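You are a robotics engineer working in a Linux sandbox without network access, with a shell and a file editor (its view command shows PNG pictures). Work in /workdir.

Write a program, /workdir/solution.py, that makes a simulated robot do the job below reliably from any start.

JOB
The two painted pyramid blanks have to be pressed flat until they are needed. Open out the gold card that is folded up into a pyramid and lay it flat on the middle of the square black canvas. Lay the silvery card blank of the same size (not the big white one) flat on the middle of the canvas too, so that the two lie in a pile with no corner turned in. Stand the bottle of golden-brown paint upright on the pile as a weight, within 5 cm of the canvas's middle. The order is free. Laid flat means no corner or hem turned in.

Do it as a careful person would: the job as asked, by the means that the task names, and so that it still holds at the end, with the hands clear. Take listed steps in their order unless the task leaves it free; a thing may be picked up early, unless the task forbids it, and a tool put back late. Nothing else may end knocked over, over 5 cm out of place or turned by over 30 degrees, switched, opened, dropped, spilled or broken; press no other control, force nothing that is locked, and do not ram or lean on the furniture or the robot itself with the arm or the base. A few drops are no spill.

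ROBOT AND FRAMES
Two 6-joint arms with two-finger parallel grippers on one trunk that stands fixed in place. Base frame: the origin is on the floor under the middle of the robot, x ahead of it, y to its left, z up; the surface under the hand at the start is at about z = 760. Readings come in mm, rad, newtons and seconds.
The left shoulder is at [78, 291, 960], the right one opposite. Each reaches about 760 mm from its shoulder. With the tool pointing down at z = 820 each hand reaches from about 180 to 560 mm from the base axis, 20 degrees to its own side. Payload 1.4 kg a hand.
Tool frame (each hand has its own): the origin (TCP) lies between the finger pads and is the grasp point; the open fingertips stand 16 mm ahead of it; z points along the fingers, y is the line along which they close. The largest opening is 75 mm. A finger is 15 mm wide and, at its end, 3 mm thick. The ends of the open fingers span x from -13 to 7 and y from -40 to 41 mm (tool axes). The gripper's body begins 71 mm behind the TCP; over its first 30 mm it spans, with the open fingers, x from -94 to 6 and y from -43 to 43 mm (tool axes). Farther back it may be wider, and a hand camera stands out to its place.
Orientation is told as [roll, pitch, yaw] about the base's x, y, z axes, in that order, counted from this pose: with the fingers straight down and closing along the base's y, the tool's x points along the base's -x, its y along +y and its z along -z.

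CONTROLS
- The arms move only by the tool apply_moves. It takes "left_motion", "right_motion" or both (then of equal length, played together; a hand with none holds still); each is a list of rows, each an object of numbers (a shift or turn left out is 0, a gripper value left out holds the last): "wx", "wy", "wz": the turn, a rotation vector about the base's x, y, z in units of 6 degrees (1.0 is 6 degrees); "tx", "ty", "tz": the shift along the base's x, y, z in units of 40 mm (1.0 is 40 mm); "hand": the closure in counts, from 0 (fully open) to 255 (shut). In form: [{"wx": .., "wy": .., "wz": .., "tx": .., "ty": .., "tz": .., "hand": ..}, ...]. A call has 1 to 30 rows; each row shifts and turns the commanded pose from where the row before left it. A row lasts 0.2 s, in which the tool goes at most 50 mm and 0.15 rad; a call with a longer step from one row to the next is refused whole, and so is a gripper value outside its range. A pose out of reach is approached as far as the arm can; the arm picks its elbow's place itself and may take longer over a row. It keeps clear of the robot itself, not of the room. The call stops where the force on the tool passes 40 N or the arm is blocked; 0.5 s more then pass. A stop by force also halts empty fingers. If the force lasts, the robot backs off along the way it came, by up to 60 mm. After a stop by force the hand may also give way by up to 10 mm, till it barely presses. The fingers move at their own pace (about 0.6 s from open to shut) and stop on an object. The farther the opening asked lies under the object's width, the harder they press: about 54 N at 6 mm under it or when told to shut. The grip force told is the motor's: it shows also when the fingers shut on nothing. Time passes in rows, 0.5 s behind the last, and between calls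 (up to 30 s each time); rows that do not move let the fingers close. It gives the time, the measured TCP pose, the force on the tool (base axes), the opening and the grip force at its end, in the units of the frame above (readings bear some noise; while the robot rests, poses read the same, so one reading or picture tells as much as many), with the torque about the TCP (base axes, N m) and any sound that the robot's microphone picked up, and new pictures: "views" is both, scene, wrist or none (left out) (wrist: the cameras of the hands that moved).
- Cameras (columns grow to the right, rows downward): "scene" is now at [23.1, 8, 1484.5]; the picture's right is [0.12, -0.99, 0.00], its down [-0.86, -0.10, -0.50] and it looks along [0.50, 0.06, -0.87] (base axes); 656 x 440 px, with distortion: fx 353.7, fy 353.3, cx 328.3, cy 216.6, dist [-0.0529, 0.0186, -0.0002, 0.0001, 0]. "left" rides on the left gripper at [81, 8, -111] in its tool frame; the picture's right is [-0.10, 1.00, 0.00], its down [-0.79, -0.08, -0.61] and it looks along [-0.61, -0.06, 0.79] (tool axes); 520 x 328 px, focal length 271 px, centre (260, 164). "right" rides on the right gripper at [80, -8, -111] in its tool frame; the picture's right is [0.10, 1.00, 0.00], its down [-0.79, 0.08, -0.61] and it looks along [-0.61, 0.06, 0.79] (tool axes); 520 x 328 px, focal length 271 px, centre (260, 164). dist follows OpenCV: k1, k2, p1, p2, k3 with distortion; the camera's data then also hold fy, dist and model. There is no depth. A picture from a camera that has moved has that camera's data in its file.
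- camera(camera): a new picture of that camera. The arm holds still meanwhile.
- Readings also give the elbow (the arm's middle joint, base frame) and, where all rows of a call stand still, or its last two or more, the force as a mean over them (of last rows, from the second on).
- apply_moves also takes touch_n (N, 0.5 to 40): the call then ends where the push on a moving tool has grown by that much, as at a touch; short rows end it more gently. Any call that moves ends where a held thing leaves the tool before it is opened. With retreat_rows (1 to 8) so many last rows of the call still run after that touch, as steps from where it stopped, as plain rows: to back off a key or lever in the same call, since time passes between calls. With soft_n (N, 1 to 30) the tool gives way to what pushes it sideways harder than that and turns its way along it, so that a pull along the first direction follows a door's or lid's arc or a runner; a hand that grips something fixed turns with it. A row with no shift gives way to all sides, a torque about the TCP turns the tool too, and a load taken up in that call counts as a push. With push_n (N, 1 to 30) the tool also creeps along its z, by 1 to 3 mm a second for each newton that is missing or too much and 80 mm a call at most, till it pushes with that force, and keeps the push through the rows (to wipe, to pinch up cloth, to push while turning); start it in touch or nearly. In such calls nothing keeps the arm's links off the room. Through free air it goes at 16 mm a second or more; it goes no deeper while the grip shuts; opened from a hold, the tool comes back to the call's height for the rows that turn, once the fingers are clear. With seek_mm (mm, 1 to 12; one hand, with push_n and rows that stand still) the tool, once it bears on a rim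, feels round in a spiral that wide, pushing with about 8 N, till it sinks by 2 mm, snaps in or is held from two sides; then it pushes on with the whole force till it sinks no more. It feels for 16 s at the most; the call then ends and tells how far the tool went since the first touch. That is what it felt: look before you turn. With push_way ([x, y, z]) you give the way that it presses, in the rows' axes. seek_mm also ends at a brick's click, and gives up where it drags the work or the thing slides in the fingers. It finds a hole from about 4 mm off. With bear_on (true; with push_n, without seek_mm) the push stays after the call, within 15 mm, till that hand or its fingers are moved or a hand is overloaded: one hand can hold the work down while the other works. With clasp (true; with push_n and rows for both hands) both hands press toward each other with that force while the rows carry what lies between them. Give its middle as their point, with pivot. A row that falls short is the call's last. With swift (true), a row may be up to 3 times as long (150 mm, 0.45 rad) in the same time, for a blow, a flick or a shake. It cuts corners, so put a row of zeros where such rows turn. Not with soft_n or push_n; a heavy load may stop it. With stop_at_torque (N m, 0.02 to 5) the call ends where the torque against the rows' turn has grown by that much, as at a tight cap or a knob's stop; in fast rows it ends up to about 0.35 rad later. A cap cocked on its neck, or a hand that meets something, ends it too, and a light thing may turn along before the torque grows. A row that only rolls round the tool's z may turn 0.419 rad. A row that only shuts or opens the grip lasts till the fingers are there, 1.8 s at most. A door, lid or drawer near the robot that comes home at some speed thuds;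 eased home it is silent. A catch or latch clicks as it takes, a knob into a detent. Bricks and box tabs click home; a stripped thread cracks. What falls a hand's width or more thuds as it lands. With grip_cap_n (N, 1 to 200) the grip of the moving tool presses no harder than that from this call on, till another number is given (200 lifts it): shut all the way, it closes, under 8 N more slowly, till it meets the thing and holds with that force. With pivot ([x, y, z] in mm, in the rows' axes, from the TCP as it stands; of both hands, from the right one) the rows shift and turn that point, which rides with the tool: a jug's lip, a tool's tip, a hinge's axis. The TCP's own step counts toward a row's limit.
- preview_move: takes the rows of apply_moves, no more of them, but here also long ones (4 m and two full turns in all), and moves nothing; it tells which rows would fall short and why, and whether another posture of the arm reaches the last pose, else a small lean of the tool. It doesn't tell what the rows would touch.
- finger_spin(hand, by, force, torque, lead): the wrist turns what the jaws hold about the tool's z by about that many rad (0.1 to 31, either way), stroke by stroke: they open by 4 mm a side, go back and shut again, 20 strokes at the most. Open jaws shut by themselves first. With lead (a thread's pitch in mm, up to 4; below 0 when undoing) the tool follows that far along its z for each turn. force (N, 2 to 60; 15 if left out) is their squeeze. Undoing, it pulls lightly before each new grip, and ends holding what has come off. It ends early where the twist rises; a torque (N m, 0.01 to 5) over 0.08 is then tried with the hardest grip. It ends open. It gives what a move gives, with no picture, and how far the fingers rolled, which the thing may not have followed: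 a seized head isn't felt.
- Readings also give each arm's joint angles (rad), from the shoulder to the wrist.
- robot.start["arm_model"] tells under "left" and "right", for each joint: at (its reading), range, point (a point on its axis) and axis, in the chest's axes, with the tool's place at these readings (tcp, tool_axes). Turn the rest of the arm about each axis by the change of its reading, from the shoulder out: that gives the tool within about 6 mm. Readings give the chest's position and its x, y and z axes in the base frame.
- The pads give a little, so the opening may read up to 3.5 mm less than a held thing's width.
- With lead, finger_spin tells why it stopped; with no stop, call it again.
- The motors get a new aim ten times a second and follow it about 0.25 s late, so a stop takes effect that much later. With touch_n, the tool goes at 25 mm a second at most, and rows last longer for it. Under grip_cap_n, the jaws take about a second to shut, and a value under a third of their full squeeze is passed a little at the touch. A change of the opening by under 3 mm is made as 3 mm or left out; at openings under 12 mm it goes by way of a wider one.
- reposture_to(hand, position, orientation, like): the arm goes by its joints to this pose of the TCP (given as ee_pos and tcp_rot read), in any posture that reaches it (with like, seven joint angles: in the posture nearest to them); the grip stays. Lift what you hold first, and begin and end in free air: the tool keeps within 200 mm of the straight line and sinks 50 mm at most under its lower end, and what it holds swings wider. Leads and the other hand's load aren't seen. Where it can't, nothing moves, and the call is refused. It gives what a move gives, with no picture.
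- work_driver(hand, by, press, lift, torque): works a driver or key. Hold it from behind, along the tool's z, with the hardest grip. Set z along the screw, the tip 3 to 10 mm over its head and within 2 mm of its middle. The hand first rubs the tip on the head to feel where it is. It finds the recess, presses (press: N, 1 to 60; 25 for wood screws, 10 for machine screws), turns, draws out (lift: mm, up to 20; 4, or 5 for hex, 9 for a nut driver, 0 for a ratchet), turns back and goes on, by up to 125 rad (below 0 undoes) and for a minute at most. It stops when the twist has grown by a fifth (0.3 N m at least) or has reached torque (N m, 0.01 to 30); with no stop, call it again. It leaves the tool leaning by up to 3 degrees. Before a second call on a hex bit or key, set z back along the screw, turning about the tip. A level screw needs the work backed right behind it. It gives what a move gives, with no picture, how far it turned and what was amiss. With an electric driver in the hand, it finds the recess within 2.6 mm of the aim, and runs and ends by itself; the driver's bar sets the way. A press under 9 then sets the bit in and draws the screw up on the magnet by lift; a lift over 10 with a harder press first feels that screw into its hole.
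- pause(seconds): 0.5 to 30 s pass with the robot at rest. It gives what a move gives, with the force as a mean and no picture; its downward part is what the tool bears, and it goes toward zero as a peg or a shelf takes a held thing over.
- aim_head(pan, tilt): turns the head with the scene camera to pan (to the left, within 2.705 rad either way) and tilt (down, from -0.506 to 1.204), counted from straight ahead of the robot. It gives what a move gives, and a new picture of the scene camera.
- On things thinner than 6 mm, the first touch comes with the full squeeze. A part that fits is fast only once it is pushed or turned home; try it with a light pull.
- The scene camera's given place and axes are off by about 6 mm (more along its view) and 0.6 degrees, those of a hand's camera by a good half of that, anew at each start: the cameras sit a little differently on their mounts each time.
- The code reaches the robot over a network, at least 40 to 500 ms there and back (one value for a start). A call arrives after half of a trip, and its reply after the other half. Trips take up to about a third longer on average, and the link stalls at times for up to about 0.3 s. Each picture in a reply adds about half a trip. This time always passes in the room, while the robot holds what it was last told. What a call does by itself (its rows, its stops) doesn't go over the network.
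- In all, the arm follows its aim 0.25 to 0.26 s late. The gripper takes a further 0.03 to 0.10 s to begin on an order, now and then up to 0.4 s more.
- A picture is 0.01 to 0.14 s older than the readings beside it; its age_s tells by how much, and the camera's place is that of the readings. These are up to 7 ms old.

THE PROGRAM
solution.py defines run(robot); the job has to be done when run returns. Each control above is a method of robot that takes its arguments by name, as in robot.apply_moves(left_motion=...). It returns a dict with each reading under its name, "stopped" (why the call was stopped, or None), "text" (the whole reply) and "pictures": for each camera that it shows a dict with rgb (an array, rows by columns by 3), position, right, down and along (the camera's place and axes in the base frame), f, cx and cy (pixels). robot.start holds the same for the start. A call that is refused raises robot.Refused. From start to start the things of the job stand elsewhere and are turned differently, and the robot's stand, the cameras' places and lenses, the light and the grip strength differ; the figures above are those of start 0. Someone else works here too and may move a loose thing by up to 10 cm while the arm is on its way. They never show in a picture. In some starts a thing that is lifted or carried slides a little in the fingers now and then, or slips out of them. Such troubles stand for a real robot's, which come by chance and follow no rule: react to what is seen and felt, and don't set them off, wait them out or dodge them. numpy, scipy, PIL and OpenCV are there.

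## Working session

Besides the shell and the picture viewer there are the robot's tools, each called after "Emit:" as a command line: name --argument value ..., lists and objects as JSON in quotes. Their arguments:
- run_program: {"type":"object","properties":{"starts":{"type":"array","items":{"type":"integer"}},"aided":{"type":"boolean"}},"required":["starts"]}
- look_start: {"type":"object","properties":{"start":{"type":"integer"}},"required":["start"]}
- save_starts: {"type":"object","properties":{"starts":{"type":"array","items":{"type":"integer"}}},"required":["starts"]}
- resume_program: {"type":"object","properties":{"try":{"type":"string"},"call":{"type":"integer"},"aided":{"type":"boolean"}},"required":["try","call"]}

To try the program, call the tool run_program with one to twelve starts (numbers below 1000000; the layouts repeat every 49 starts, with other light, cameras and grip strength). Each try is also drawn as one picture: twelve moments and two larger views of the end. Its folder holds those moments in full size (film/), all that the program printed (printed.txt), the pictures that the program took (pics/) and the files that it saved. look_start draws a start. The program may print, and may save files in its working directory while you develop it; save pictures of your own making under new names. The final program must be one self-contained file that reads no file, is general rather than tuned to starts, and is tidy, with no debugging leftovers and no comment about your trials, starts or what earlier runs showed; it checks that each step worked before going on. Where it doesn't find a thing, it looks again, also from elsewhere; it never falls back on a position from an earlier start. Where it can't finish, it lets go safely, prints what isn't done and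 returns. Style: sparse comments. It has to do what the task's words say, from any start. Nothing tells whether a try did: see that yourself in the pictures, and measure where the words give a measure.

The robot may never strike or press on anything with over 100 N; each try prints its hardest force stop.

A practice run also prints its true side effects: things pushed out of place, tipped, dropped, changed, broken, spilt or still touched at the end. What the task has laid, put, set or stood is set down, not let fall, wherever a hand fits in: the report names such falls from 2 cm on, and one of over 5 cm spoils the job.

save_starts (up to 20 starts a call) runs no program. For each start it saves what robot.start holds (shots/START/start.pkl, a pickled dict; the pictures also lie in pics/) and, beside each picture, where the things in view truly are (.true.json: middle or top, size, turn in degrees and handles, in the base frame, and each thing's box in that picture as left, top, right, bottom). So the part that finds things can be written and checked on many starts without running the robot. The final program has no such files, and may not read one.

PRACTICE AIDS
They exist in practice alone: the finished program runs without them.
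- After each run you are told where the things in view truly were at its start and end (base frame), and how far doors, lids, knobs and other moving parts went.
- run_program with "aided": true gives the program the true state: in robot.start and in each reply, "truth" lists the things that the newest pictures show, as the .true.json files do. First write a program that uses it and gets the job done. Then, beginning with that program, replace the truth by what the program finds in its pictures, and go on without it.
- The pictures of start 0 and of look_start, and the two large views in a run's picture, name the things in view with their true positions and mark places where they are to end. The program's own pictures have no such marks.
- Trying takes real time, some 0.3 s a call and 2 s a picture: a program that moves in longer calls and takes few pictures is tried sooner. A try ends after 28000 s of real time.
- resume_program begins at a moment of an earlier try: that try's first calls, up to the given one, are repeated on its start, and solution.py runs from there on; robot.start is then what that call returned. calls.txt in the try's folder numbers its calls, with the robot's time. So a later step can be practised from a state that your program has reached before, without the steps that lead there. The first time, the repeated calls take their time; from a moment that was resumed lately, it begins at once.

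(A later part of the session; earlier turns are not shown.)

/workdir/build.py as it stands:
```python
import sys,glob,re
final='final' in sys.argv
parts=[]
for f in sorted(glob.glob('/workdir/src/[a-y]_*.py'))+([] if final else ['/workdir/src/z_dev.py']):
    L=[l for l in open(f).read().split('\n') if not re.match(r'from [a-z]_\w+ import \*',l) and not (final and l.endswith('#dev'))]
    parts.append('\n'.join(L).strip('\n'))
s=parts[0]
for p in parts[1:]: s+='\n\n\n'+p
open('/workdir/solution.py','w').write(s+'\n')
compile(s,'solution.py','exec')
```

```bash
cd /workdir && sed -n 1,270p src/e_job.py
```

```text
from d_plan import *

TRAVEL_Z = 945.0
SCOOP_OPENING = 30.0
SCOOP_TIP = np.array([5, -SCOOP_OPENING / 2 - 1.5, 16])
SCOOP_ROLLS = (90, 95, 86)
PAD = np.array([-4.0, 0.0, 7.0])
SHUT_FINGERS = np.array([[6, 0, 20], [6, -48, -71], [6, 48, -71]], float)
STILL = np.zeros(3)
PEEK = TRACE = lambda *words: None  #dev


class Job:
    def __init__(self, robot):
        self.robot, self.body = robot, Body(robot)
        self.left, self.right = self.body.left, self.body.right
        self.mount, self.last, self.felt_table, self.slack = {}, None, TABLE_Z + 4, 14.0
        self.scoop_rolls = cycle(SCOOP_ROLLS)

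    # Moving and feeling

    def must(self, done):
        if not done:
            raise Trouble("a move was stopped")

    def other_hand(self, arm):
        other = self.right if arm is self.left else self.left
        return hand_obstacle(other, *other.pose())

    def travel(self, goals, **options):
        """Goes up, over and down to the poses."""
        paths = {}
        for arm, (p, R) in goals.items():
            rises = (arm.line(top, step=25) for top in arm.points_over(arm.pose()[0], TRAVEL_Z))
            path = next(filter(None, rises), [arm.q])
            for top in arm.points_over(p, TRAVEL_Z):
                q = arm.solve(top, R)
                descent = q is not None and arm.line(p, q=q)
                if descent:
                    paths[arm] = path + arm.swing(q, path[-1]) + descent
                    break
            else:
                raise Trouble("a place is out of reach")
        self.must(self.body.play(paths, **options))

    def withdraw(self, *arms, back=0):
        """Takes the hands to their rests; where they are in each other's way, they first edge apart."""
        for _ in range(5):
            try:
                return self.travel({arm: self.rest_pose(arm, back) for arm in arms})
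            except Trouble:
                for arm in arms:
                    ways = hand_balls(arm, *arm.pose())[:, None] - self.other_hand(arm)[:, :3]
                    away = min(ways.reshape(-1, 3), key=np.linalg.norm)
                    self.body.play({arm: arm.line(arm.pose()[0] + at_height(capped(away, 35), 12)) or [arm.q]})
        raise Trouble("a hand cannot be withdrawn")

    def rest_pose(self, arm, back):
        side = 1 if arm is self.left else -1
        return np.array([260 - back, side * 470, 1050]), tool(side * 35, 15)

    def height(self, arm):
        return arm.measured(self.body.reply)[0][2]

    def touch_down(self, arm, press, **options):
        """Lowers the hand till it stops sinking, and leaves it told to go deeper by press."""
        lag = np.inf
        for _ in range(24):
            before = self.height(arm)
            if not self.body.shift(arm, -7 * UP, step=7.5) and not self.body.reply["stopped"]:
                raise Trouble("the hand cannot sink")
            level = self.height(arm)
            held = level - arm.pose()[0][2] - lag
            if before - level < 2.5 and held > 6:
                break
            lag = min(lag, level - arm.pose()[0][2])
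        else:
            raise Trouble("no surface is felt")
        self.body.shift(arm, (held - press) * UP, step=5, rest=1, **options)
        for _ in range(3):
            if self.height(arm) > level + 0.8:
                self.body.shift(arm, -2 * UP, rest=1, **options)
        TRACE("touch", arm.side, "tip z", round(level + 16 * arm.pose()[1][2, 2]), "lag", round(lag), "held", round(held), "now", round(self.height(arm) - level, 1))  #dev
        return level

    def creep(self, arm, way, level):
        """Slides a fingertip over the table in short steps, easing off where it sticks and sinking where it floats."""
        def behind():
            return (arm.pose()[0] - arm.measured(self.body.reply)[0]) @ way / np.linalg.norm(way)

        steps, usual = int(np.linalg.norm(way) / 6) + 1, behind()
        log = []  #dev
        for _ in range(steps):
            rise = 2.0 if behind() > usual + 4.5 else -1.5 if self.height(arm) > level + 0.8 else 0.0
            self.must(self.body.shift(arm, way / steps + rise * UP, step=4))
            log.append("%.0f/%.1f/%.0f" % (behind() - usual, self.height(arm) - level, np.linalg.norm(self.body.reply["right_contact_force"])))  #dev
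        TRACE("creep", *log)  #dev

    # Looking

    def survey(self):
        """Clears the hands away and finds the things, if need be with the head turned elsewhere."""
        for back, pan, tilt in ((0, 0.0, 0.95), (60, -0.25, 0.85), (60, 0.25, 1.05)):
            self.withdraw(self.left, self.right, back=back)
            self.robot.aim_head(pan=pan, tilt=tilt)
            scene = self.look()
            if not scene.missing():
                self.last = scene
                return scene
        raise Trouble("not found: " + ", ".join(scene.missing()))

    def look(self):
        return Scene(self.robot.camera(camera="scene")["pictures"]["scene"], self.last)

    def hand_view(self, arm):
        return View(self.body.reply["pictures"][arm.side], arm.measured(self.body.reply)[1] @ self.mount.get(arm, STILL))

    def lower_finger(self, arm, behind=0.0):
        """The point of the lower finger's tip that the hand's camera sees."""
        p, R = arm.measured(self.body.reply)
        return p + R @ [5, -self.body.opening(arm) / 2 - 1.5, 16 - behind]

    def learn_mount(self, arm):
        """Finds how the hand's camera sits from where the lower fingertip shows."""
        view, tip = View(self.body.reply["pictures"][arm.side]), self.lower_finger(arm)
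        pixel = find_fingertip(view, tip, self.lower_finger(arm, 40))
        if pixel is not None:
            ray = view.ray(pixel)
            seen = view.origin + ray * np.linalg.norm(tip - view.origin) / np.linalg.norm(ray)
            self.mount[arm] = (tip - seen) @ arm.measured(self.body.reply)[1]
        TRACE("mount", np.round(self.mount.get(arm, 0), 1))  #dev

    # Drawing the silver blank onto the canvas, with the pyramid riding on it

    def approach(self, corner, crease):
        return crease + np.clip(wrap(self.right.bearing(corner) - crease), -18, 18)

    def room_needed(self, scene, corner, crease):
        """The least shift of the silver blank that lets a finger get at its corner past the canvas."""
        rim = to_points(complex(*corner[:2]) + Carry.RIM * np.exp(1j * np.radians(crease)))

        def cost(shift):
            lane = corner + shift - np.outer(np.arange(0, 61, 10), heading(self.approach(corner + shift, crease)))
            blocked = max(scene.on_canvas(lane).max() + 16, 0)
            reach = flat_distance(corner + shift, self.right.points[0])
            if not shift.any():
                return 1000 * (blocked + max(reach - 675, 0))
            return (np.linalg.norm(shift) + 20 * blocked + 3 * max(scene.on_canvas(rim + shift).max() + 10, 0)
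                    + shortfall(scene.free_space(rim + shift).min(), 15)
                    + 2 * max(reach - 650, 0))

        return min(grid(np.arange(-40, 111, 10.0), np.arange(-100, 101, 10.0), [0]), key=cost)

    def fetch_cards(self, scene):
        body = self.body
        corner, crease = scene.on_silver(-CARD_HALF, -CARD_HALF), wrap(scene.silver[2] + 45)
        room = self.room_needed(scene, corner, crease)
        az = self.approach(corner + room, crease)
        carry = Carry(scene, self.right, corner + room, crease, az)
        TRACE("room", room.round(), "az", round(az), "bottle gap", round(carry.bottle_gap), (carry.turns[::6] + crease).round(), carry.report)  #dev
        if carry.bottle_gap < 25 and self.move_bottle_aside(scene, carry.swept):
            return
        self.pin_silver(scene, room)
        pixel = self.hover_at_corner(corner + room, crease, self.scoop_stance(corner + room, az), not room.any())
        try:
            level = self.scoop_corner(pixel, crease, az)
            self.must(body.shift(self.left, 50 * UP))
            self.withdraw(self.left)
            self.draw_silver(scene, carry, level + 20)
        finally:
            body.shift(self.right, 2 * UP, hand=counts(16), rest=3)
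            body.shift(self.right, -40 * heading(azimuth(self.right.pose()[1][:, 2])) + 4 * UP, step=10)

    def pin_silver(self, scene, room):
        """Pins the blank with the left hand; if room is needed before its corner, both hands draw it back."""
        spots = {self.left: scene.on_silver(-70, 64)}
        if room.any():
            spots[self.right] = scene.on_silver(-66, -66)
        goals = {}
        for arm, spot in spots.items():
            tips = spot + np.array([60 * UP, STILL, room + 12 * heading(scene.silver[2]), room + 60 * UP])
            tools = [tool(arm.bearing(spot), tilt, 90) for tilt in (40, 46, 52, 58)]
            stances = [Stance(spot, R, tips - 16 * R[:, 2], 2 * rank) for rank, R in enumerate(tools)]
            R = choose_stance(scene, arm, stances, bottle_obstacle(scene.bottle)).R
            goals[arm] = spot - 16 * R[:, 2] + 42 * UP, R
        self.travel(goals, hand=SHUT)
        for arm in spots:
            level = self.touch_down(arm, 8)
        if room.any():
            self.felt_table = level + 16 * self.right.pose()[1][2, 2] + TABLE_Z - spots[self.right][2]
            self.must(self.body.play({arm: arm.line(arm.pose()[0] + room, step=8) for arm in spots}))
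            self.body.shift(self.right, 45 * UP)

    def scoop_stance(self, corner, az):
        """The steeper the finger, the lower is its tip's upper edge, which has to pass under the corner."""
        roll, tip = next(self.scoop_rolls), at_height(corner + 32 * heading(az), TABLE_Z)
        stances = [tool(az, tilt, roll) for tilt in (42, 45, 48, 51, CARRY_TILT)]
        return next((R for R in stances if self.right.solve(tip - R @ SCOOP_TIP, R) is not None), stances[-1])

    def hover_at_corner(self, corner, crease, R, from_afar):
        """Holds the open right hand over the blank's corner; gives the corner's pixel in the hand's picture."""
        arm, corner = self.right, corner + (self.felt_table - TABLE_Z) * UP
        hover = corner - R @ SCOOP_TIP - 25 * heading(azimuth(R[:, 2])) + 32 * UP
        options = dict(hand=counts(SCOOP_OPENING), rest=2, views="wrist")
        if from_afar:
            self.travel({arm: (hover, R)}, **options)
        else:
            self.must(self.body.slide(arm, hover, R, **options))
        self.learn_mount(arm)
        pixel = find_corner(self.hand_view(arm), corner, crease)
        if pixel is None:
            raise Trouble("the silver card's corner is not where it was")
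        TRACE("hover corner", (self.hand_view(arm).hit(pixel, corner[2] + 2) - corner).round())  #dev
        return pixel

    def scoop_corner(self, pixel, crease, az):
        """Slides the right hand's lower finger under the corner and shuts; gives the hand's height on the table."""
        body, arm, view = self.body, self.right, self.hand_view(self.right)
        ahead, aside = heading(az), heading(az + 90)
        miss = view.hit(pixel, self.felt_table + 3) - self.lower_finger(arm)
        for attempt in range(4):
            body.shift(arm, at_height(miss - 15 * ahead + 5.5 * aside, -5 if attempt == 0 else 0), step=8)
            level = self.touch_down(arm, 4, views="wrist")
            finger, close = self.lower_finger(arm), self.hand_view(arm)
            self.felt_table, corner = finger[2], view.hit(pixel, finger[2] + 2)
            seen = find_corner(close, corner, crease)
            if seen is not None and flat_distance(close.hit(seen, corner[2]), corner) < 18:
                view, pixel, corner = close, seen, close.hit(seen, corner[2])
            miss = corner - finger
            TRACE("miss ahead %.1f aside %.1f" % (miss @ ahead, miss @ aside), view is close)  #dev
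            if 5 < miss @ ahead < 26 and abs(miss @ aside + 5.5) < 3:
                break
            body.shift(arm, 22 * UP, step=10)
        else:
            raise Trouble("the finger did not come to the silver card's corner")
        self.creep(arm, (miss @ ahead + 9) * ahead, level)
        self.must(body.shift(arm, 5 * ahead + 3 * UP, step=4))
        (p, steep), flat = arm.pose(), tool(az, CARRY_TILT, 90)
        turned = (steep - flat) @ SCOOP_TIP
        self.must(body.slide(arm, p + turned + 9 * ahead + 3 * UP, flat, step=6))
        body.shift(arm, 4 * UP, hand=SHUT, rest=4)
        TRACE("grip", body.opening(arm))  #dev
        if not self.holds_card():
            raise Trouble("the silver card's corner was missed")
        return level + turned[2]

    def holds_card(self):
        return 0.15 < self.body.opening(self.right) < 6

    def draw_silver(self, scene, carry, z):
        body, arm = self.body, self.right
        bottle = find_bottle(View(self.robot.camera(camera="scene")["pictures"]["scene"]), scene.bottle[2])
        if bottle is not None and 25 < flat_distance(bottle, scene.bottle) < 130:
            raise Trouble("the bottle has been moved")
        self.must(body.slide(arm, at_height(arm.pose()[0], z), step=8))
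        p, R = arm.pose()
        path = [arm.q]
        for grip, turn in zip(carry.grips, carry.turns):
            path += arm.line(p + grip - at_height(carry.grips[0], CARRY_Z), rot_z(turn) @ R, 16, path[-1]) or []
        cut = CUT.pop() if CUT else 1  #dev
        path = path[:int(len(path) * cut)]  #dev
        drawn = body.play({arm: path}, rest=1)
        drawn = drawn and cut == 1  #dev
        for blank in (scene.silver, scene.gold):
            blank[2] += wrap(azimuth(arm.pose()[1][:, 2]) - azimuth(R[:, 2]))
        TRACE("carried", body.opening(arm))  #dev
        if not drawn or not self.holds_card():
            raise Trouble("the silver card was not brought all the way")
        scene = self.look()
        if scene.silver is not None and 8 < np.linalg.norm(scene.miss(scene.silver)) < 60:
```

```bash
cd /workdir && sed -n 271,520p src/e_job.py
```

```text
            body.shift(arm, scene.miss(scene.silver), step=8)

    # Pressing and sliding the cards

    def finger_stance(self, scene, arm, spots, merits, way=STILL, *obstacles):
        """A good spot of the cards for the shut fingers, and a stance in which they can slide it the given way."""
        side, stances = 1 if arm is self.right else -1, []
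        leans = list(product((30, 40, 20), (20, 40, 0, -20, 65, 90), (90, -90)))
        for index in best_apart(spots, merits):
            spot = spots[index]
            low = at_height(spot, scene.surface(spot) - 10)
            for rank, (tilt, turn, roll) in enumerate(leans):
                R = tool(arm.bearing(spot) + side * turn, tilt, side * roll)
                places = np.array([spot + 60 * UP, low, low + way]) - 16 * R[:, 2]
                stances.append(Stance(spot, R, places, merits.max() - merits[index] + 10 * rank / len(leans)))
        return choose_stance(scene, arm, stances, bottle_obstacle(scene.bottle), self.other_hand(arm), *obstacles)

    def finger_on(self, scene, arm, stance, press):
        """Presses the shut fingers down on the cards, after a look at them from near by."""
        body, spot, R = self.body, stance.spot, stance.R
        over = spot + 30 * UP - 16 * R[:, 2]
        lookouts = [at_height(over + 45 * R[:, 0] - back * R[:, 2], CANVAS_Z + 165) for back in (120, 60, 0)]
        lookout = next((point for point in lookouts if arm.solve(point, R) is not None), over + 60 * UP)
        self.travel({arm: (lookout, R)}, hand=SHUT, rest=2, views="wrist")
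        shift = cards_shift(self.hand_view(arm), scene.pile(), spot, lookout + SHUT_FINGERS @ R.T)
        TRACE("gold shift", arm.side, "stance", round(azimuth(R[:, 2]) - arm.bearing(spot)), round(np.degrees(np.arccos(-R[2, 2]))), None if shift is None else shift.round(), "spot", (spot - scene.middle)[:2].round(), "cost", np.round(COST), round(MATCH[-1], 2))  #dev
        if shift is None or np.linalg.norm(shift) > 50:
            raise Trouble("the cards are not where they were")
        over += at_height(shift, 0)
        self.must(body.play({arm: arm.line(at_height(over, max(over[2], CANVAS_Z + 125)))}))
        self.must(body.slide(arm, over))
        self.must(body.slide(arm, at_height(over, scene.surface(spot) + 28 - 16 * R[2, 2]), step=7))
        self.touch_down(arm, press)

    def slide_by(self, scene, arm, spots, merits, way):
        self.finger_on(scene, arm, self.finger_stance(scene, arm, spots, merits, way), 7)
        start = arm.measured(self.body.reply)[0]  #dev
        self.must(self.body.shift(arm, way, step=6))
        TRACE("slid", way.round(), (arm.measured(self.body.reply)[0] - start).round())  #dev

    def open_gold(self, scene):
        """A press on its middle face, just behind the apex, spreads the pyramid."""
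        stance = self.finger_stance(scene, self.left, scene.on_gold(180, 18)[None], np.zeros(1))
        self.finger_on(scene, self.left, stance, 8)

    def gold_spots(self, scene, way, alone):
        """Spots for sliding the gold blank, alone or with the silver one, and their merits."""
        spots = np.array([scene.on_gold(az, radius) for az in range(60, 301, 15) for radius in range(30, 101, 10)])
        over_silver = on_blank(scene.silver, spots)
        if alone:
            along = np.array([on_blank(scene.silver, spots + share * way) for share in np.linspace(0, 1, 5)])
            over_silver = np.maximum(-along.max(0), np.minimum(along.min(0), 20))
        margin = np.min([over_silver, on_blank(scene.gold, spots), scene.on_canvas(spots), scene.on_canvas(spots + way)], 0)
        return spots, 3 * np.minimum(margin, 25) - np.linalg.norm(spots - scene.on_gold(180, 40), axis=1) / 2

    def bare_silver(self, scene, way, gold_way=STILL):
        """Spots of the silver blank, and by how much each stays on the canvas and beside the gold blank."""
        spots = np.array([scene.on_silver(x, y) for x, y in grid(*[np.arange(-96, 97, 8)] * 2)])
        margins = [on_blank(scene.silver, spots), scene.on_canvas(spots), scene.on_canvas(spots + way)]
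        margins += [-on_blank(scene.gold, spots - share * gold_way) for share in (0, 0.5, 1)]
        return spots, np.min(margins, 0)

    def slide_gold_alone(self, scene, way, pins, margins):
        """The right hand pins the silver blank while the left one slides the gold one over it."""
        spots, merits = self.gold_spots(scene, way, True)
        coming = self.finger_stance(scene, self.left, spots, merits, way)
        pin = self.finger_stance(scene, self.right, pins, 4 * margins, STILL, hand_obstacle(self.left, coming.places, coming.R))
        self.finger_on(scene, self.right, pin, 9)
        self.slide_by(scene, self.left, spots, merits, way)

    # The bottle

    def bottle_stances(self, scene, goal):
        """The right hand's orientations for taking the bottle and for setting it down at the goal."""
        def stance(foot, tilt):
            cap, az = foot + CAP_Z * UP, self.right.bearing(foot)
            places = np.array([cap + 45 * UP, cap + 20 * heading(az)])
            stances = [Stance(foot, tool(az + turn, tilt), places, abs(turn) / 6) for turn in range(-30, 61, 15)]
            return choose_stance(scene, self.right, stances, self.other_hand(self.right)).R

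        for tilt in (30, 38, 46, 54, 60, 64, 68, 72, 76):
            try:
                return stance(scene.bottle, tilt), stance(goal, tilt)
            except Trouble:
                continue
        raise Trouble("the bottle is out of reach")

    def take_bottle(self, foot, R):
        """Nears the bottle's cap look by look and grips it; gives where the hand found the bottle's foot."""
        body, arm = self.body, self.right
        self.travel({arm: (foot + CAP_Z * UP - R @ PAD - 140 * R[:, 2], R)}, hand=0, rest=2, views="wrist")
        if arm not in self.mount:
            self.learn_mount(arm)
        for doubt, short in ((20, 65), (12, 25), (8, 0), (6, 0), (6, 0)):
            shift = cap_shift(self.hand_view(arm), foot, doubt)
            if shift is None or np.linalg.norm(shift) > 3 * doubt:
                raise Trouble("the bottle is not where it was")
            foot = foot + shift
            miss = foot + CAP_Z * UP - R @ PAD - short * R[:, 2] - arm.measured(body.reply)[0]
            TRACE("bottle tilt", round(np.degrees(np.arccos(-R[2, 2]))), "miss", (miss @ R).round(), round(MATCH[-1], 2))  #dev
            if np.linalg.norm(miss) < 3.5:
                break
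            self.must(body.shift(arm, miss, step=10 + short / 8, rest=2, views="wrist"))
        body.grip(arm, SHUT, rest=4)
        TRACE("cap", body.opening(arm))  #dev
        if not self.holds_bottle():
            raise Trouble("the bottle's cap was missed")
        return foot

    def holds_bottle(self):
        return 28 < self.body.opening(self.right) < 42 and self.body.reply["right_finger_force"] > 5

    def bottle_route(self, scene, goal):
        """Places for the bottle's foot: close over the table and the pile, and round other things."""
        shares = np.linspace(0, 1, 25)[:, None]
        straight = scene.bottle + shares * (goal - scene.bottle)
        bow = np.sin(np.pi * shares) * heading(azimuth(goal - scene.bottle) + 90)
        for width in (0, 30, -30, 60, -60, 100, -100):
            feet = straight + width * bow
            free = scene.free_space(feet)
            if free.min() >= min(BOTTLE_RADIUS + 10, free[0] - 5, free[-1] - 5):
                feet[:, 2] = np.interp(scene.on_canvas(feet), (-110, -70), (TABLE_Z, CANVAS_Z + 5)) + 18
                return feet
        return np.array([at_height(foot, CLUTTER_TOP + 16) for foot in straight])

    def carry_bottle(self, places, tools):
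        """Carries the bottle through the poses; if the left hand is in the way, that one gives way."""
        arm = self.right
        for _ in range(2):
            ahead, path = np.linalg.norm(places - arm.pose()[0], axis=1).argmin(), [arm.q]
            for place, R in zip(places[ahead:], tools[ahead:]):
                path += arm.line(place, R, 20, path[-1]) or []
            if self.body.play({arm: path}):
                return self.holds_bottle()
            if self.body.reply["stopped"] or not self.holds_bottle():
                break
            self.withdraw(self.left)
            places = places + 25 * UP
        return False

    def release_bottle(self):
        """Sets the bottle down if it is still held, and backs off it."""
        body, arm = self.body, self.right
        for _ in range(4):
            try:
                if self.holds_bottle():
                    self.touch_down(arm, 3)
                    body.grip(arm, counts(48))
                break
            except Trouble:
                self.withdraw(self.left)
                body.shift(arm, -12 * heading(arm.bearing(arm.pose()[0])))
        body.grip(arm, 0, rest=2)
        if self.height(arm) < TRAVEL_Z - 20:
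            body.shift(arm, -55 * arm.pose()[1][:, 2], step=12)

    def move_bottle(self, scene, goal):
        body, arm = self.body, self.right
        first, final = self.bottle_stances(scene, goal)
        feet = self.bottle_route(scene, goal)
        shares = np.linspace(0, 1, len(feet))[:, None]
        try:
            shift = at_height(self.take_bottle(scene.bottle, first) - scene.bottle, 0)
            places = feet + arm.measured(body.reply)[0] - scene.bottle - shares * shift / 2
            lifted = body.slide(arm, places[0], step=8, rest=1) and self.holds_bottle()
            sag = np.clip(arm.pose()[0][2] - self.height(arm), 0, 14)
            carried = lifted and self.carry_bottle(places + sag * UP, rot(shares * rotvec(final @ first.T)) @ first)
            TRACE("bottle over", body.opening(arm), "sag", round(sag), round(arm.pose()[0][2] - self.height(arm)), "true", PEEK(self))  #dev
            if not carried:
                raise Trouble("the bottle was not brought all the way")
        finally:
            self.release_bottle()

    def move_bottle_aside(self, scene, busy):
        """Stands the bottle on a free place far from the busy points; False if it has no better place."""
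        spots = grid(np.arange(330, 720, 15.0), np.arange(-450, 0, 15.0), [TABLE_Z])
        to_busy = np.linalg.norm(spots[:, None, :2] - busy[:, :2], axis=-1).min(1)
        merit = (2 * np.minimum(to_busy, 140) + 3 * np.minimum(scene.free_space(spots), 75)
                 + 3 * np.minimum(-scene.on_canvas(spots), 75) - 0.2 * np.linalg.norm(spots - scene.bottle, axis=1)
                 - 3 * np.maximum(np.linalg.norm((spots - self.right.points[0])[:, :2], axis=1) - 620, 0))
        goal = spots[merit.argmax()]
        TRACE("aside to", goal)  #dev
        if flat_distance(goal, scene.bottle) < 25:
            return False
        self.move_bottle(scene, goal)
        return True

    def weigh_down(self, scene):
        """Holds the springy gold blank flat by a face off the bottle's way, and stands the bottle over its apex."""
        goal = at_height((scene.gold[:2] + scene.middle[:2]) / 2, CANVAS_Z + 2)
        feet, R = self.bottle_route(scene, goal)[-7::2], self.bottle_stances(scene, goal)[1]
        ways = np.array([180, 155, 205, 110, 250, 90, 270])
        spots = np.array([scene.on_gold(az, 72 / np.cos(np.radians(wrap(az, 90)))) for az in ways])
        merits = -abs(ways - 180) / 6 - 3 * shortfall(scene.on_canvas(spots), 20)
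        stance = self.finger_stance(scene, self.left, spots, merits, STILL,
                                    bottle_obstacle(feet), hand_obstacle(self.right, feet + CAP_Z * UP, R))
        self.finger_on(scene, self.left, stance, 5)
        self.move_bottle(scene, goal)

    # The whole job

    def undone(self, scene):
        """What is not as the job asks."""
        checks = {f"the {name} card is not on the canvas's middle": np.linalg.norm(scene.miss(blank)) > self.slack + 14
                  for name, blank in (("gold", scene.gold), ("silver", scene.silver))}
        checks["the gold card does not lie flat"] = scene.gold[3] > FLAT_HEIGHT
        checks["the bottle does not stand on the canvas's middle"] = flat_distance(scene.bottle, scene.middle) > 38
        return [words for words, failed in checks.items() if failed]

    def next_step(self, scene):
        to_gold, to_silver = scene.miss(scene.gold), scene.miss(scene.silver)
        piled = scene.on_canvas(scene.gold) > 50 and flat_distance(scene.gold, scene.silver) < 80
        if scene.on_canvas(scene.bottle) > -BOTTLE_RADIUS and self.move_bottle_aside(scene, scene.pile().reshape(-1, 3)):
            return
        if np.linalg.norm(to_silver) > 45 and not piled:
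            spots, margins = self.bare_silver(scene, to_silver)
            if margins.max() > 18:
                return self.slide_by(scene, self.right, spots, 2 * margins, to_silver)
            return self.fetch_cards(scene)
        if scene.gold[3] > OPEN_HEIGHT:
            return self.open_gold(scene)
        apart, together = to_gold - to_silver, (to_gold + to_silver) / 2
        pins, margins = self.bare_silver(scene, STILL, apart)
        if np.linalg.norm(apart) > self.slack + 10 and margins.max() > 14:
            TRACE("pin", (pins[margins.argmax()] - scene.middle).round(), round(margins.max()))  #dev
            self.slack = min(self.slack + 3, 32)
            return self.slide_gold_alone(scene, apart, pins, margins)
        if np.linalg.norm(together) > self.slack:
            self.slack = min(self.slack + 3, 32)
            return self.slide_by(scene, self.left, *self.gold_spots(scene, together, False), together)
        return self.weigh_down(scene)


def run(robot):
    job, undone, troubles, weighings = Job(robot), ["the things were not found"], 0, 0
    for steps_left in range(20, -1, -1):
        try:
            scene = job.survey()
            undone = job.undone(scene)
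            if flat_distance(scene.bottle, scene.middle) < 45:
                weighings += 1
            if not undone or weighings > 2 or not steps_left or troubles > 7:
                break
            job.next_step(scene)
        except (Trouble, robot.Refused) as trouble:
            print("Trouble:", trouble)
            troubles += 1
            if troubles > 9:
                break
    print("Not done: " + "; ".join(undone) if undone else "Done.")
```

```bash
cd /workdir && python build.py && cat tools/brief.py | head -40
```

```text
import sys,glob,re
# compact per-run summary
for d in sorted(glob.glob('/workdir/runs/'+sys.argv[1]+'*')):
    L=open(d+'/log.txt').read().split('\n');o=[]
    for l in L:
        if l.startswith('room'): o.append(re.sub(r'\s+',' ',re.sub(r"'\w+': ",'',l)).replace('.',''))
        elif l.startswith('miss ahead'): w=l.split();o.append(f'm{float(w[2]):.0f},{float(w[4]):.0f}'+('' if w[5]=='True' else '?'))
        elif l.startswith('creep'): o.append('cr%d'%max(int(w.split('/')[2]) for w in l.split()[1:]))
        elif l.startswith(('grip','aside','carried','slid','bottle over')): o.append(l)
        elif l.startswith('gold shift'): o.append('G'+l.split()[2][0]+l.split()[-1]+'c'+l.split('cost [')[1].split('.')[0].strip())
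        elif l.startswith('bottle tilt'): pass
        elif 'STOP' in l: o.append(l.strip()[:150])
        elif l.startswith(('Trouble','Not')): o.append('!!'+l)
    T=[l for l in L if 'TRUE' in l] or [l for l in L if 'LOOK' in l]
    print('==',d.split('/')[-1],re.sub(r' +',' ','|'.join(o)).replace('. ',' ').replace('.]',']')[:int(sys.argv[2]) if len(sys.argv)>2 else 900]);print('  END',T[-1].strip()[:200])
```

Emit:
run_program --starts '[135,128,120,130,131,132,133,134]' --aided true

```text
start 135: the program ran to its end; ended at 305 s after 164 calls; force stops 0; side effects: none; picture: runs/041_start135/film.png
truly, at the start (base frame, mm): folded gold pyramid middle [726.0, 142.0, 792.0], its own corners [[603.0, 150.0, 767.0], [603.0, 141.0, 767.0], [789.0, 32.0, 762.0], [795.0, 248.0, 762.0]], 73% lying open; middle of the canvas top [369.0, 81.0, 775.0], turned -33.0 degrees; top silver blank middle [672.0, 139.0, 764.0], its own corners [[774.0, 1.0, 764.0], [828.0, 210.0, 761.0], [615.0, 264.0, 767.0], [558.0, 59.0, 766.0]], 100% lying open; gold paint bottle middle [756.0, -197.0, 807.0], turned -9.0 degrees; black canvas panel middle [369.0, 81.0, 768.0], turned -33.0 degrees; dial middle [290.0, -470.0, 808.0], turned to 0.0 degrees (shut 0.0, open 355.0); kitchen timer middle [290.0, -470.0, 777.0], turned 100.0 degrees
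truly, at the end (base frame, mm): folded gold pyramid middle [375.0, 86.0, 778.0], its own corners [[212.0, 46.0, 779.0], [387.0, -81.0, 780.0], [513.0, 93.0, 782.0], [339.0, 220.0, 781.0]], 100% lying open; middle of the canvas top [369.0, 81.0, 775.0], turned -33.0 degrees; top silver blank middle [371.0, 79.0, 776.0], its own corners [[541.0, 100.0, 777.0], [384.0, 250.0, 777.0], [234.0, 90.0, 778.0], [385.0, -60.0, 778.0]], 100% lying open; gold paint bottle middle [367.0, 59.0, 824.0], turned 8.0 degrees; dial middle [290.0, -470.0, 808.0], turned to 0.0 degrees (shut 0.0, open 355.0); small spray bottle middle [310.0, -620.0, 872.0], turned 110.0 degrees; kitchen timer middle [290.0, -470.0, 777.0], turned 100.0 degrees; brush rinsing jar middle [450.0, -500.0, 807.0], turned 90.0 degrees; sponge middle [550.0, -610.0, 775.0]; big white pyramid blank middle [564.0, 436.0, 761.0], its own corners [[425.0, 594.0, 762.0], [361.0, 334.0, 761.0], [656.0, 286.0, 764.0], [698.0, 545.0, 765.0]], 100% lying open; dish of gold paint middle [590.0, -380.0, 774.0], turned 90.0 degrees
truly, parts that move: dial turns from 0 (shut) to 355 (open) degrees: 0 at the start, 0 to 0 on the way, 0 at the end
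Trouble: the bottle's cap was missed
Trouble: the bottle's cap was missed
Done.

start 128: the program ran to its end; ended at 212 s after 114 calls; force stops 0; side effects: none; picture: runs/041_start128/film.png
truly, at the start (base frame, mm): folded gold pyramid middle [726.0, 42.0, 792.0], its own corners [[603.0, 50.0, 767.0], [603.0, 41.0, 767.0], [789.0, -68.0, 762.0], [795.0, 148.0, 762.0]], 73% lying open; middle of the canvas top [351.0, 2.0, 775.0], turned -29.0 degrees; top silver blank middle [672.0, 39.0, 764.0], its own corners [[774.0, -99.0, 764.0], [828.0, 110.0, 761.0], [615.0, 164.0, 767.0], [558.0, -41.0, 766.0]], 100% lying open; gold paint bottle middle [582.0, -251.0, 807.0], turned 47.0 degrees; black canvas panel middle [351.0, 2.0, 768.0], turned -29.0 degrees; gold paint cap middle [582.0, -251.0, 849.0], turned 47.0 degrees
truly, at the end (base frame, mm): folded gold pyramid middle [354.0, 4.0, 777.0], its own corners [[192.0, -42.0, 778.0], [371.0, -163.0, 779.0], [492.0, 16.0, 781.0], [314.0, 136.0, 781.0]], 100% lying open; middle of the canvas top [351.0, 2.0, 775.0], turned -29.0 degrees; top silver blank middle [343.0, -5.0, 776.0], its own corners [[514.0, 9.0, 777.0], [365.0, 166.0, 777.0], [207.0, 13.0, 778.0], [351.0, -144.0, 779.0]], 100% lying open; gold paint bottle middle [338.0, -5.0, 824.0], turned 88.0 degrees; dial middle [290.0, -570.0, 808.0], turned to 0.0 degrees (shut 0.0, open 355.0); kitchen timer middle [290.0, -570.0, 777.0], turned 100.0 degrees; small spray bottle middle [310.0, -720.0, 872.0], turned 110.0 degrees; brush rinsing jar middle [450.0, -600.0, 807.0], turned 90.0 degrees; dish of white glue middle [515.0, 625.0, 774.0], turned 90.0 degrees; dish of gold paint middle [590.0, -480.0,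 774.0], turned 90.0 degrees; big white pyramid blank middle [564.0, 336.0, 761.0], its own corners [[425.0, 494.0, 762.0], [361.0, 234.0, 761.0], [656.0, 186.0, 764.0], [698.0, 445.0, 765.0]], 100% lying open; tape rail middle [405.0, 770.0, 785.0], turned 90.0 degrees
truly, parts that move: dial turns from 0 (shut) to 355 (open) degrees: 0 at the start, 0 to 0 on the way, 0 at the end
Done.

start 120: the program ran to its end; ended at 273 s after 132 calls; force stops 0; side effects: none; picture: runs/041_start120/film.png
truly, at the start (base frame, mm): folded gold pyramid middle [676.0, 142.0, 792.0], its own corners [[553.0, 150.0, 767.0], [553.0, 141.0, 767.0], [739.0, 32.0, 762.0], [745.0, 248.0, 762.0]], 73% lying open; middle of the canvas top [291.0, 23.0, 775.0], turned 120.0 degrees; top silver blank middle [622.0, 139.0, 764.0], its own corners [[724.0, 1.0, 764.0], [778.0, 210.0, 761.0], [565.0, 264.0, 767.0], [508.0, 59.0, 766.0]], 100% lying open; gold paint bottle middle [389.0, -265.0, 807.0], turned -115.0 degrees; black canvas panel middle [291.0, 23.0, 768.0], turned 120.0 degrees; gold paint cap middle [389.0, -265.0, 849.0], turned -115.0 degrees; big white pyramid blank middle [514.0, 436.0, 761.0], its own corners [[375.0, 594.0, 762.0], [311.0, 334.0, 761.0], [606.0, 286.0, 764.0], [648.0, 545.0, 765.0]], 100% lying open; dial middle [240.0, -470.0, 808.0], turned to 0.0 degrees (shut 0.0, open 355.0)
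truly, at the end (base frame, mm): folded gold pyramid middle [292.0, 25.0, 778.0], its own corners [[125.0, 12.0, 779.0], [275.0, -142.0, 780.0], [429.0, 8.0, 782.0], [279.0, 162.0, 781.0]], 100% lying open; middle of the canvas top [291.0, 23.0, 775.0], turned 120.0 degrees; top silver blank middle [278.0, 18.0, 776.0], its own corners [[449.0, 13.0, 777.0], [318.0, 185.0, 777.0], [145.0, 50.0, 779.0], [271.0, -121.0, 779.0]], 100% lying open; gold paint bottle middle [275.0, 31.0, 824.0], turned -63.0 degrees; small spray bottle trigger middle [271.0, -649.0, 940.0], turned to -0.0 degrees (shut 0.0, open 20.0); dial middle [240.0, -470.0, 808.0], turned to 0.0 degrees (shut 0.0, open 355.0); small spray bottle middle [260.0, -620.0, 872.0], turned 110.0 degrees; kitchen timer middle [240.0, -470.0, 777.0], turned 100.0 degrees; brush rinsing jar middle [400.0, -500.0, 807.0], turned 90.0 degrees; big white pyramid blank middle [514.0, 436.0, 761.0], its own corners [[375.0, 594.0, 762.0], [311.0, 334.0, 761.0], [606.0, 286.0, 764.0], [648.0, 545.0, 765.0]], 100% lying open; sponge middle [500.0, -610.0, 775.0]; dish of gold paint middle [540.0, -380.0, 774.0], turned 90.0 degrees; dish of white glue middle [465.0, 725.0, 774.0], turned 90.0 degrees
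truly, parts that move: dial turns from 0 (shut) to 355 (open) degrees: 0 at the start, 0 to 0 on the way, 0 at the end; small spray bottle trigger turns from 0 (shut) to 20 (open) degrees: -0 at the start, -0 to -0 on the way, -0 at the end
Done.

start 130: the program ran to its end; ended at 365 s after 180 calls; force stops 0; side effects: none; picture: runs/041_start130/film.png
truly, at the start (base frame, mm): folded gold pyramid middle [726.0, 142.0, 792.0], its own corners [[603.0, 150.0, 767.0], [603.0, 141.0, 767.0], [789.0, 32.0, 762.0], [795.0, 248.0, 762.0]], 73% lying open; middle of the canvas top [361.0, -39.0, 775.0], turned 105.0 degrees; top silver blank middle [672.0, 139.0, 764.0], its own corners [[774.0, 1.0, 764.0], [828.0, 210.0, 761.0], [615.0, 264.0, 767.0], [558.0, 59.0, 766.0]], 100% lying open; gold paint bottle middle [622.0, -183.0, 807.0], turned -152.0 degrees; black canvas panel middle [361.0, -39.0, 768.0], turned 105.0 degrees; gold paint cap middle [622.0, -183.0, 849.0], turned -152.0 degrees; dial middle [290.0, -470.0, 808.0], turned to 0.0 degrees (shut 0.0, open 355.0); kitchen timer middle [290.0, -470.0, 777.0], turned 100.0 degrees; brush rinsing jar middle [450.0, -500.0, 807.0], turned 90.0 degrees; dish of gold paint middle [590.0, -380.0, 774.0], turned 90.0 degrees
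truly, at the end (base frame, mm): folded gold pyramid middle [368.0, -41.0, 777.0], its own corners [[201.0, -61.0, 776.0], [358.0, -209.0, 778.0], [505.0, -52.0, 782.0], [349.0, 95.0, 781.0]], 100% lying open; middle of the canvas top [361.0, -39.0, 775.0], turned 105.0 degrees; top silver blank middle [358.0, -46.0, 777.0], its own corners [[524.0, -85.0, 777.0], [430.0, 110.0, 778.0], [233.0, 12.0, 778.0], [322.0, -181.0, 779.0]], 100% lying open; gold paint bottle middle [345.0, -51.0, 824.0], turned -112.0 degrees; small spray bottle trigger middle [321.0, -649.0, 940.0], turned to -0.0 degrees (shut 0.0, open 20.0); dial middle [290.0, -470.0, 808.0], turned to 0.0 degrees (shut 0.0, open 355.0); small spray bottle middle [310.0, -620.0, 872.0], turned 110.0 degrees; kitchen timer middle [290.0, -470.0, 777.0], turned 100.0 degrees; brush rinsing jar middle [450.0, -500.0, 807.0], turned 90.0 degrees; sponge middle [550.0, -610.0, 775.0]; big white pyramid blank middle [564.0, 436.0, 761.0], its own corners [[425.0, 594.0, 762.0], [361.0, 334.0, 761.0], [656.0, 286.0, 764.0], [698.0, 545.0, 765.0]], 100% lying open; dish of gold paint middle [590.0, -380.0, 774.0], turned 90.0 degrees
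truly, parts that move: dial turns from 0 (shut) to 355 (open) degrees: 0 at the start, 0 to 0 on the way, 0 at the end; small spray bottle trigger turns from 0 (shut) to 20 (open) degrees: -0 at the start, -0 to -0 on the way, -0 at the end
Trouble: the bottle was not brought all the way
Trouble: the bottle was not brought all the way
Done.

start 131: the program ran to its end; ended at 248 s after 139 calls; force stops 0; side effects: none; picture: runs/041_start131/film.png
truly, at the start (base frame, mm): folded gold pyramid middle [676.0, 92.0, 792.0], its own corners [[553.0, 100.0, 767.0], [553.0, 91.0, 767.0], [739.0, -18.0, 762.0], [745.0, 198.0, 762.0]], 73% lying open; middle of the canvas top [296.0, 40.0, 775.0], turned 17.0 degrees; top silver blank middle [622.0, 89.0, 764.0], its own corners [[724.0, -49.0, 764.0], [778.0, 160.0, 761.0], [565.0, 213.0, 767.0], [508.0, 9.0, 766.0]], 100% lying open; gold paint bottle middle [464.0, -186.0, 807.0], turned 70.0 degrees; gold paint cap middle [464.0, -186.0, 849.0], turned 70.0 degrees; black canvas panel middle [296.0, 40.0, 768.0], turned 17.0 degrees; big white pyramid blank middle [514.0, 386.0, 761.0], its own corners [[376.0, 544.0, 762.0], [311.0, 284.0, 761.0], [606.0, 236.0, 764.0], [648.0, 495.0, 765.0]], 100% lying open
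truly, at the end (base frame, mm): folded gold pyramid middle [292.0, 39.0, 777.0], its own corners [[136.0, -22.0, 777.0], [325.0, -126.0, 778.0], [428.0, 63.0, 781.0], [240.0, 167.0, 782.0]], 100% lying open; middle of the canvas top [296.0, 40.0, 775.0], turned 17.0 degrees; top silver blank middle [281.0, 38.0, 776.0], its own corners [[451.0, 63.0, 777.0], [292.0, 210.0, 778.0], [144.0, 47.0, 778.0], [298.0, -101.0, 779.0]], 100% lying open; gold paint bottle middle [290.0, 31.0, 824.0], turned 106.0 degrees; dial middle [240.0, -520.0, 808.0], turned to 0.0 degrees (shut 0.0, open 355.0); kitchen timer middle [240.0, -520.0, 777.0], turned 100.0 degrees; small spray bottle middle [260.0, -670.0, 872.0], turned 110.0 degrees; brush rinsing jar middle [400.0, -550.0, 807.0], turned 90.0 degrees; dish of gold paint middle [540.0, -430.0, 774.0], turned 90.0 degrees; big white pyramid blank middle [514.0, 386.0, 761.0], its own corners [[376.0, 544.0, 762.0], [311.0, 284.0, 761.0], [606.0, 236.0, 764.0], [648.0, 495.0, 765.0]], 100% lying open; dish of white glue middle [465.0, 675.0, 774.0], turned 90.0 degrees; sponge middle [500.0, -660.0, 775.0]
truly, parts that move: dial turns from 0 (shut) to 355 (open) degrees: 0 at the start, 0 to 0 on the way, 0 at the end
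Done.

start 132: the program ran to its end; ended at 374 s after 183 calls; force stops 0; side effects: none; picture: runs/041_start132/film.png
truly, at the start (base frame, mm): folded gold pyramid middle [726.0, 142.0, 792.0], its own corners [[603.0, 150.0, 767.0], [603.0, 141.0, 767.0], [789.0, 32.0, 762.0], [795.0, 248.0, 762.0]], 73% lying open; middle of the canvas top [399.0, 41.0, 775.0], turned -4.0 degrees; top silver blank middle [672.0, 139.0, 764.0], its own corners [[774.0, 1.0, 764.0], [828.0, 210.0, 761.0], [615.0, 264.0, 767.0], [558.0, 59.0, 766.0]], 100% lying open; gold paint bottle middle [619.0, -212.0, 807.0], turned -139.0 degrees; black canvas panel middle [399.0, 41.0, 768.0], turned -4.0 degrees; gold paint cap middle [619.0, -212.0, 849.0], turned -139.0 degrees; dial middle [290.0, -470.0, 808.0], turned to 0.0 degrees (shut 0.0, open 355.0); kitchen timer middle [290.0, -470.0, 777.0], turned 100.0 degrees; dish of gold paint middle [590.0, -380.0, 774.0], turned 90.0 degrees
truly, at the end (base frame, mm): folded gold pyramid middle [408.0, 49.0, 778.0], its own corners [[250.0, 107.0, 780.0], [324.0, -96.0, 780.0], [526.0, -22.0, 782.0], [453.0, 180.0, 781.0]], 100% lying open; middle of the canvas top [399.0, 41.0, 775.0], turned -4.0 degrees; top silver blank middle [398.0, 33.0, 776.0], its own corners [[557.0, -30.0, 777.0], [491.0, 176.0, 777.0], [283.0, 108.0, 778.0], [343.0, -96.0, 779.0]], 100% lying open; gold paint bottle middle [382.0, 50.0, 824.0], turned -101.0 degrees; small spray bottle trigger middle [321.0, -649.0, 940.0], turned to -0.0 degrees (shut 0.0, open 20.0); dial middle [290.0, -470.0, 808.0], turned to 0.0 degrees (shut 0.0, open 355.0); small spray bottle middle [310.0, -620.0, 872.0], turned 110.0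 degrees; kitchen timer middle [290.0, -470.0, 777.0], turned 100.0 degrees; brush rinsing jar middle [450.0, -500.0, 807.0], turned 90.0 degrees; big white pyramid blank middle [564.0, 436.0, 761.0], its own corners [[425.0, 594.0, 762.0], [361.0, 334.0, 761.0], [656.0, 286.0, 764.0], [698.0, 545.0, 765.0]], 100% lying open; sponge middle [550.0, -610.0, 775.0]; dish of gold paint middle [590.0, -380.0, 774.0], turned 90.0 degrees
truly, parts that move: dial turns from 0 (shut) to 355 (open) degrees: 0 at the start, 0 to 0 on the way, 0 at the end; small spray bottle trigger turns from 0 (shut) to 20 (open) degrees: -0 at the start, -0 to -0 on the way, -0 at the end
Trouble: the bottle was not brought all the way
Done.

start 133: the program ran to its end; ended at 253 s after 124 calls; force stops 0; side effects: none; picture: runs/041_start133/film.png
truly, at the start (base frame, mm): folded gold pyramid middle [726.0, 192.0, 792.0], its own corners [[603.0, 200.0, 767.0], [603.0, 191.0, 767.0], [789.0, 82.0, 762.0], [795.0, 298.0, 762.0]], 73% lying open; middle of the canvas top [376.0, 106.0, 775.0], turned 15.0 degrees; top silver blank middle [672.0, 189.0, 764.0], its own corners [[774.0, 51.0, 764.0], [828.0, 260.0, 761.0], [615.0, 313.0, 767.0], [558.0, 109.0, 766.0]], 100% lying open; gold paint bottle middle [523.0, -167.0, 807.0], turned -68.0 degrees; black canvas panel middle [376.0, 106.0, 768.0], turned 15.0 degrees; gold paint cap middle [523.0, -167.0, 849.0], turned -68.0 degrees; dial middle [290.0, -420.0, 808.0], turned to 0.0 degrees (shut 0.0, open 355.0); kitchen timer middle [290.0, -420.0, 777.0], turned 100.0 degrees
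truly, at the end (base frame, mm): folded gold pyramid middle [375.0, 121.0, 778.0], its own corners [[209.0, 148.0, 779.0], [318.0, -38.0, 780.0], [504.0, 71.0, 783.0], [395.0, 257.0, 781.0]], 100% lying open; middle of the canvas top [376.0, 106.0, 775.0], turned 15.0 degrees; top silver blank middle [368.0, 109.0, 776.0], its own corners [[531.0, 55.0, 777.0], [454.0, 257.0, 777.0], [250.0, 178.0, 778.0], [321.0, -23.0, 779.0]], 100% lying open; gold paint bottle middle [350.0, 124.0, 824.0], turned -30.0 degrees; small spray bottle trigger middle [320.0, -599.0, 940.0], turned to -0.0 degrees (shut 0.0, open 20.0); small spray bottle middle [310.0, -570.0, 872.0], turned 110.0 degrees; dial middle [290.0, -420.0, 808.0], turned to 0.0 degrees (shut 0.0, open 355.0); kitchen timer middle [290.0, -420.0, 777.0], turned 100.0 degrees; brush rinsing jar middle [450.0, -450.0, 807.0], turned 90.0 degrees; gold paint cap middle [350.0, 124.0, 866.0], turned -30.0 degrees; sponge middle [550.0, -560.0, 775.0]; big white pyramid blank middle [564.0, 486.0, 761.0], its own corners [[426.0, 644.0, 762.0], [361.0, 384.0, 761.0], [656.0, 336.0, 764.0], [698.0, 595.0, 765.0]], 100% lying open
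truly, parts that move: dial turns from 0 (shut) to 355 (open) degrees: 0 at the start, 0 to 0 on the way, 0 at the end; small spray bottle trigger turns from 0 (shut) to 20 (open) degrees: -0 at the start, -0 to -0 on the way, -0 at the end
Done.

start 134: the program ran to its end; ended at 500 s after 229 calls; force stops 0; side effects: none; picture: runs/041_start134/film.png
truly, at the start (base frame, mm): folded gold pyramid middle [726.0, 42.0, 792.0], its own corners [[603.0, 50.0, 767.0], [603.0, 41.0, 767.0], [789.0, -68.0, 762.0], [795.0, 148.0, 762.0]], 73% lying open; middle of the canvas top [355.0, 28.0, 775.0], turned -91.0 degrees; top silver blank middle [672.0, 39.0, 764.0], its own corners [[774.0, -99.0, 764.0], [828.0, 110.0, 761.0], [615.0, 164.0, 767.0], [558.0, -41.0, 766.0]], 100% lying open; gold paint bottle middle [628.0, -379.0, 807.0], turned 157.0 degrees; black canvas panel middle [355.0, 28.0, 768.0], turned -91.0 degrees; gold paint cap middle [628.0, -379.0, 849.0], turned 157.0 degrees; dial middle [290.0, -570.0, 808.0], turned to 0.0 degrees (shut 0.0, open 355.0)
truly, at the end (base frame, mm): folded gold pyramid middle [365.0, 37.0, 778.0], its own corners [[197.0, 44.0, 780.0], [329.0, -127.0, 780.0], [499.0, 5.0, 782.0], [368.0, 175.0, 781.0]], 100% lying open; middle of the canvas top [355.0, 28.0, 775.0], turned -91.0 degrees; top silver blank middle [357.0, 20.0, 776.0], its own corners [[528.0, 5.0, 777.0], [407.0, 185.0, 777.0], [226.0, 60.0, 778.0], [341.0, -119.0, 779.0]], 100% lying open; gold paint bottle middle [341.0, 30.0, 824.0], turned -145.0 degrees; dial middle [290.0, -570.0, 808.0], turned to 0.0 degrees (shut 0.0, open 355.0); kitchen timer middle [290.0, -570.0, 777.0], turned 100.0 degrees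; small spray bottle middle [310.0, -720.0, 872.0], turned 110.0 degrees; brush rinsing jar middle [450.0, -600.0, 807.0], turned 90.0 degrees; dish of white glue middle [515.0, 625.0, 774.0], turned 90.0 degrees; dish of gold paint middle [590.0, -480.0, 774.0], turned 90.0 degrees; big white pyramid blank middle [564.0, 336.0, 761.0], its own corners [[425.0, 494.0, 762.0], [361.0, 234.0, 761.0], [656.0, 186.0, 764.0], [698.0, 445.0, 765.0]], 100% lying open; tape rail middle [405.0, 770.0, 785.0], turned 90.0 degrees
truly, parts that move: dial turns from 0 (shut) to 355 (open) degrees: 0 at the start, 0 to 0 on the way, 0 at the end; small spray bottle trigger turns from 0 (shut) to 20 (open) degrees: -0 at the start, -0 to -0 on the way, -0 at the end
Trouble: a pose is out of reach
Trouble: a pose is out of reach
Trouble: a pose is out of reach
Trouble: a pose is out of reach
Trouble: a pose is out of reach
Trouble: the bottle was not brought all the way
Done.
```

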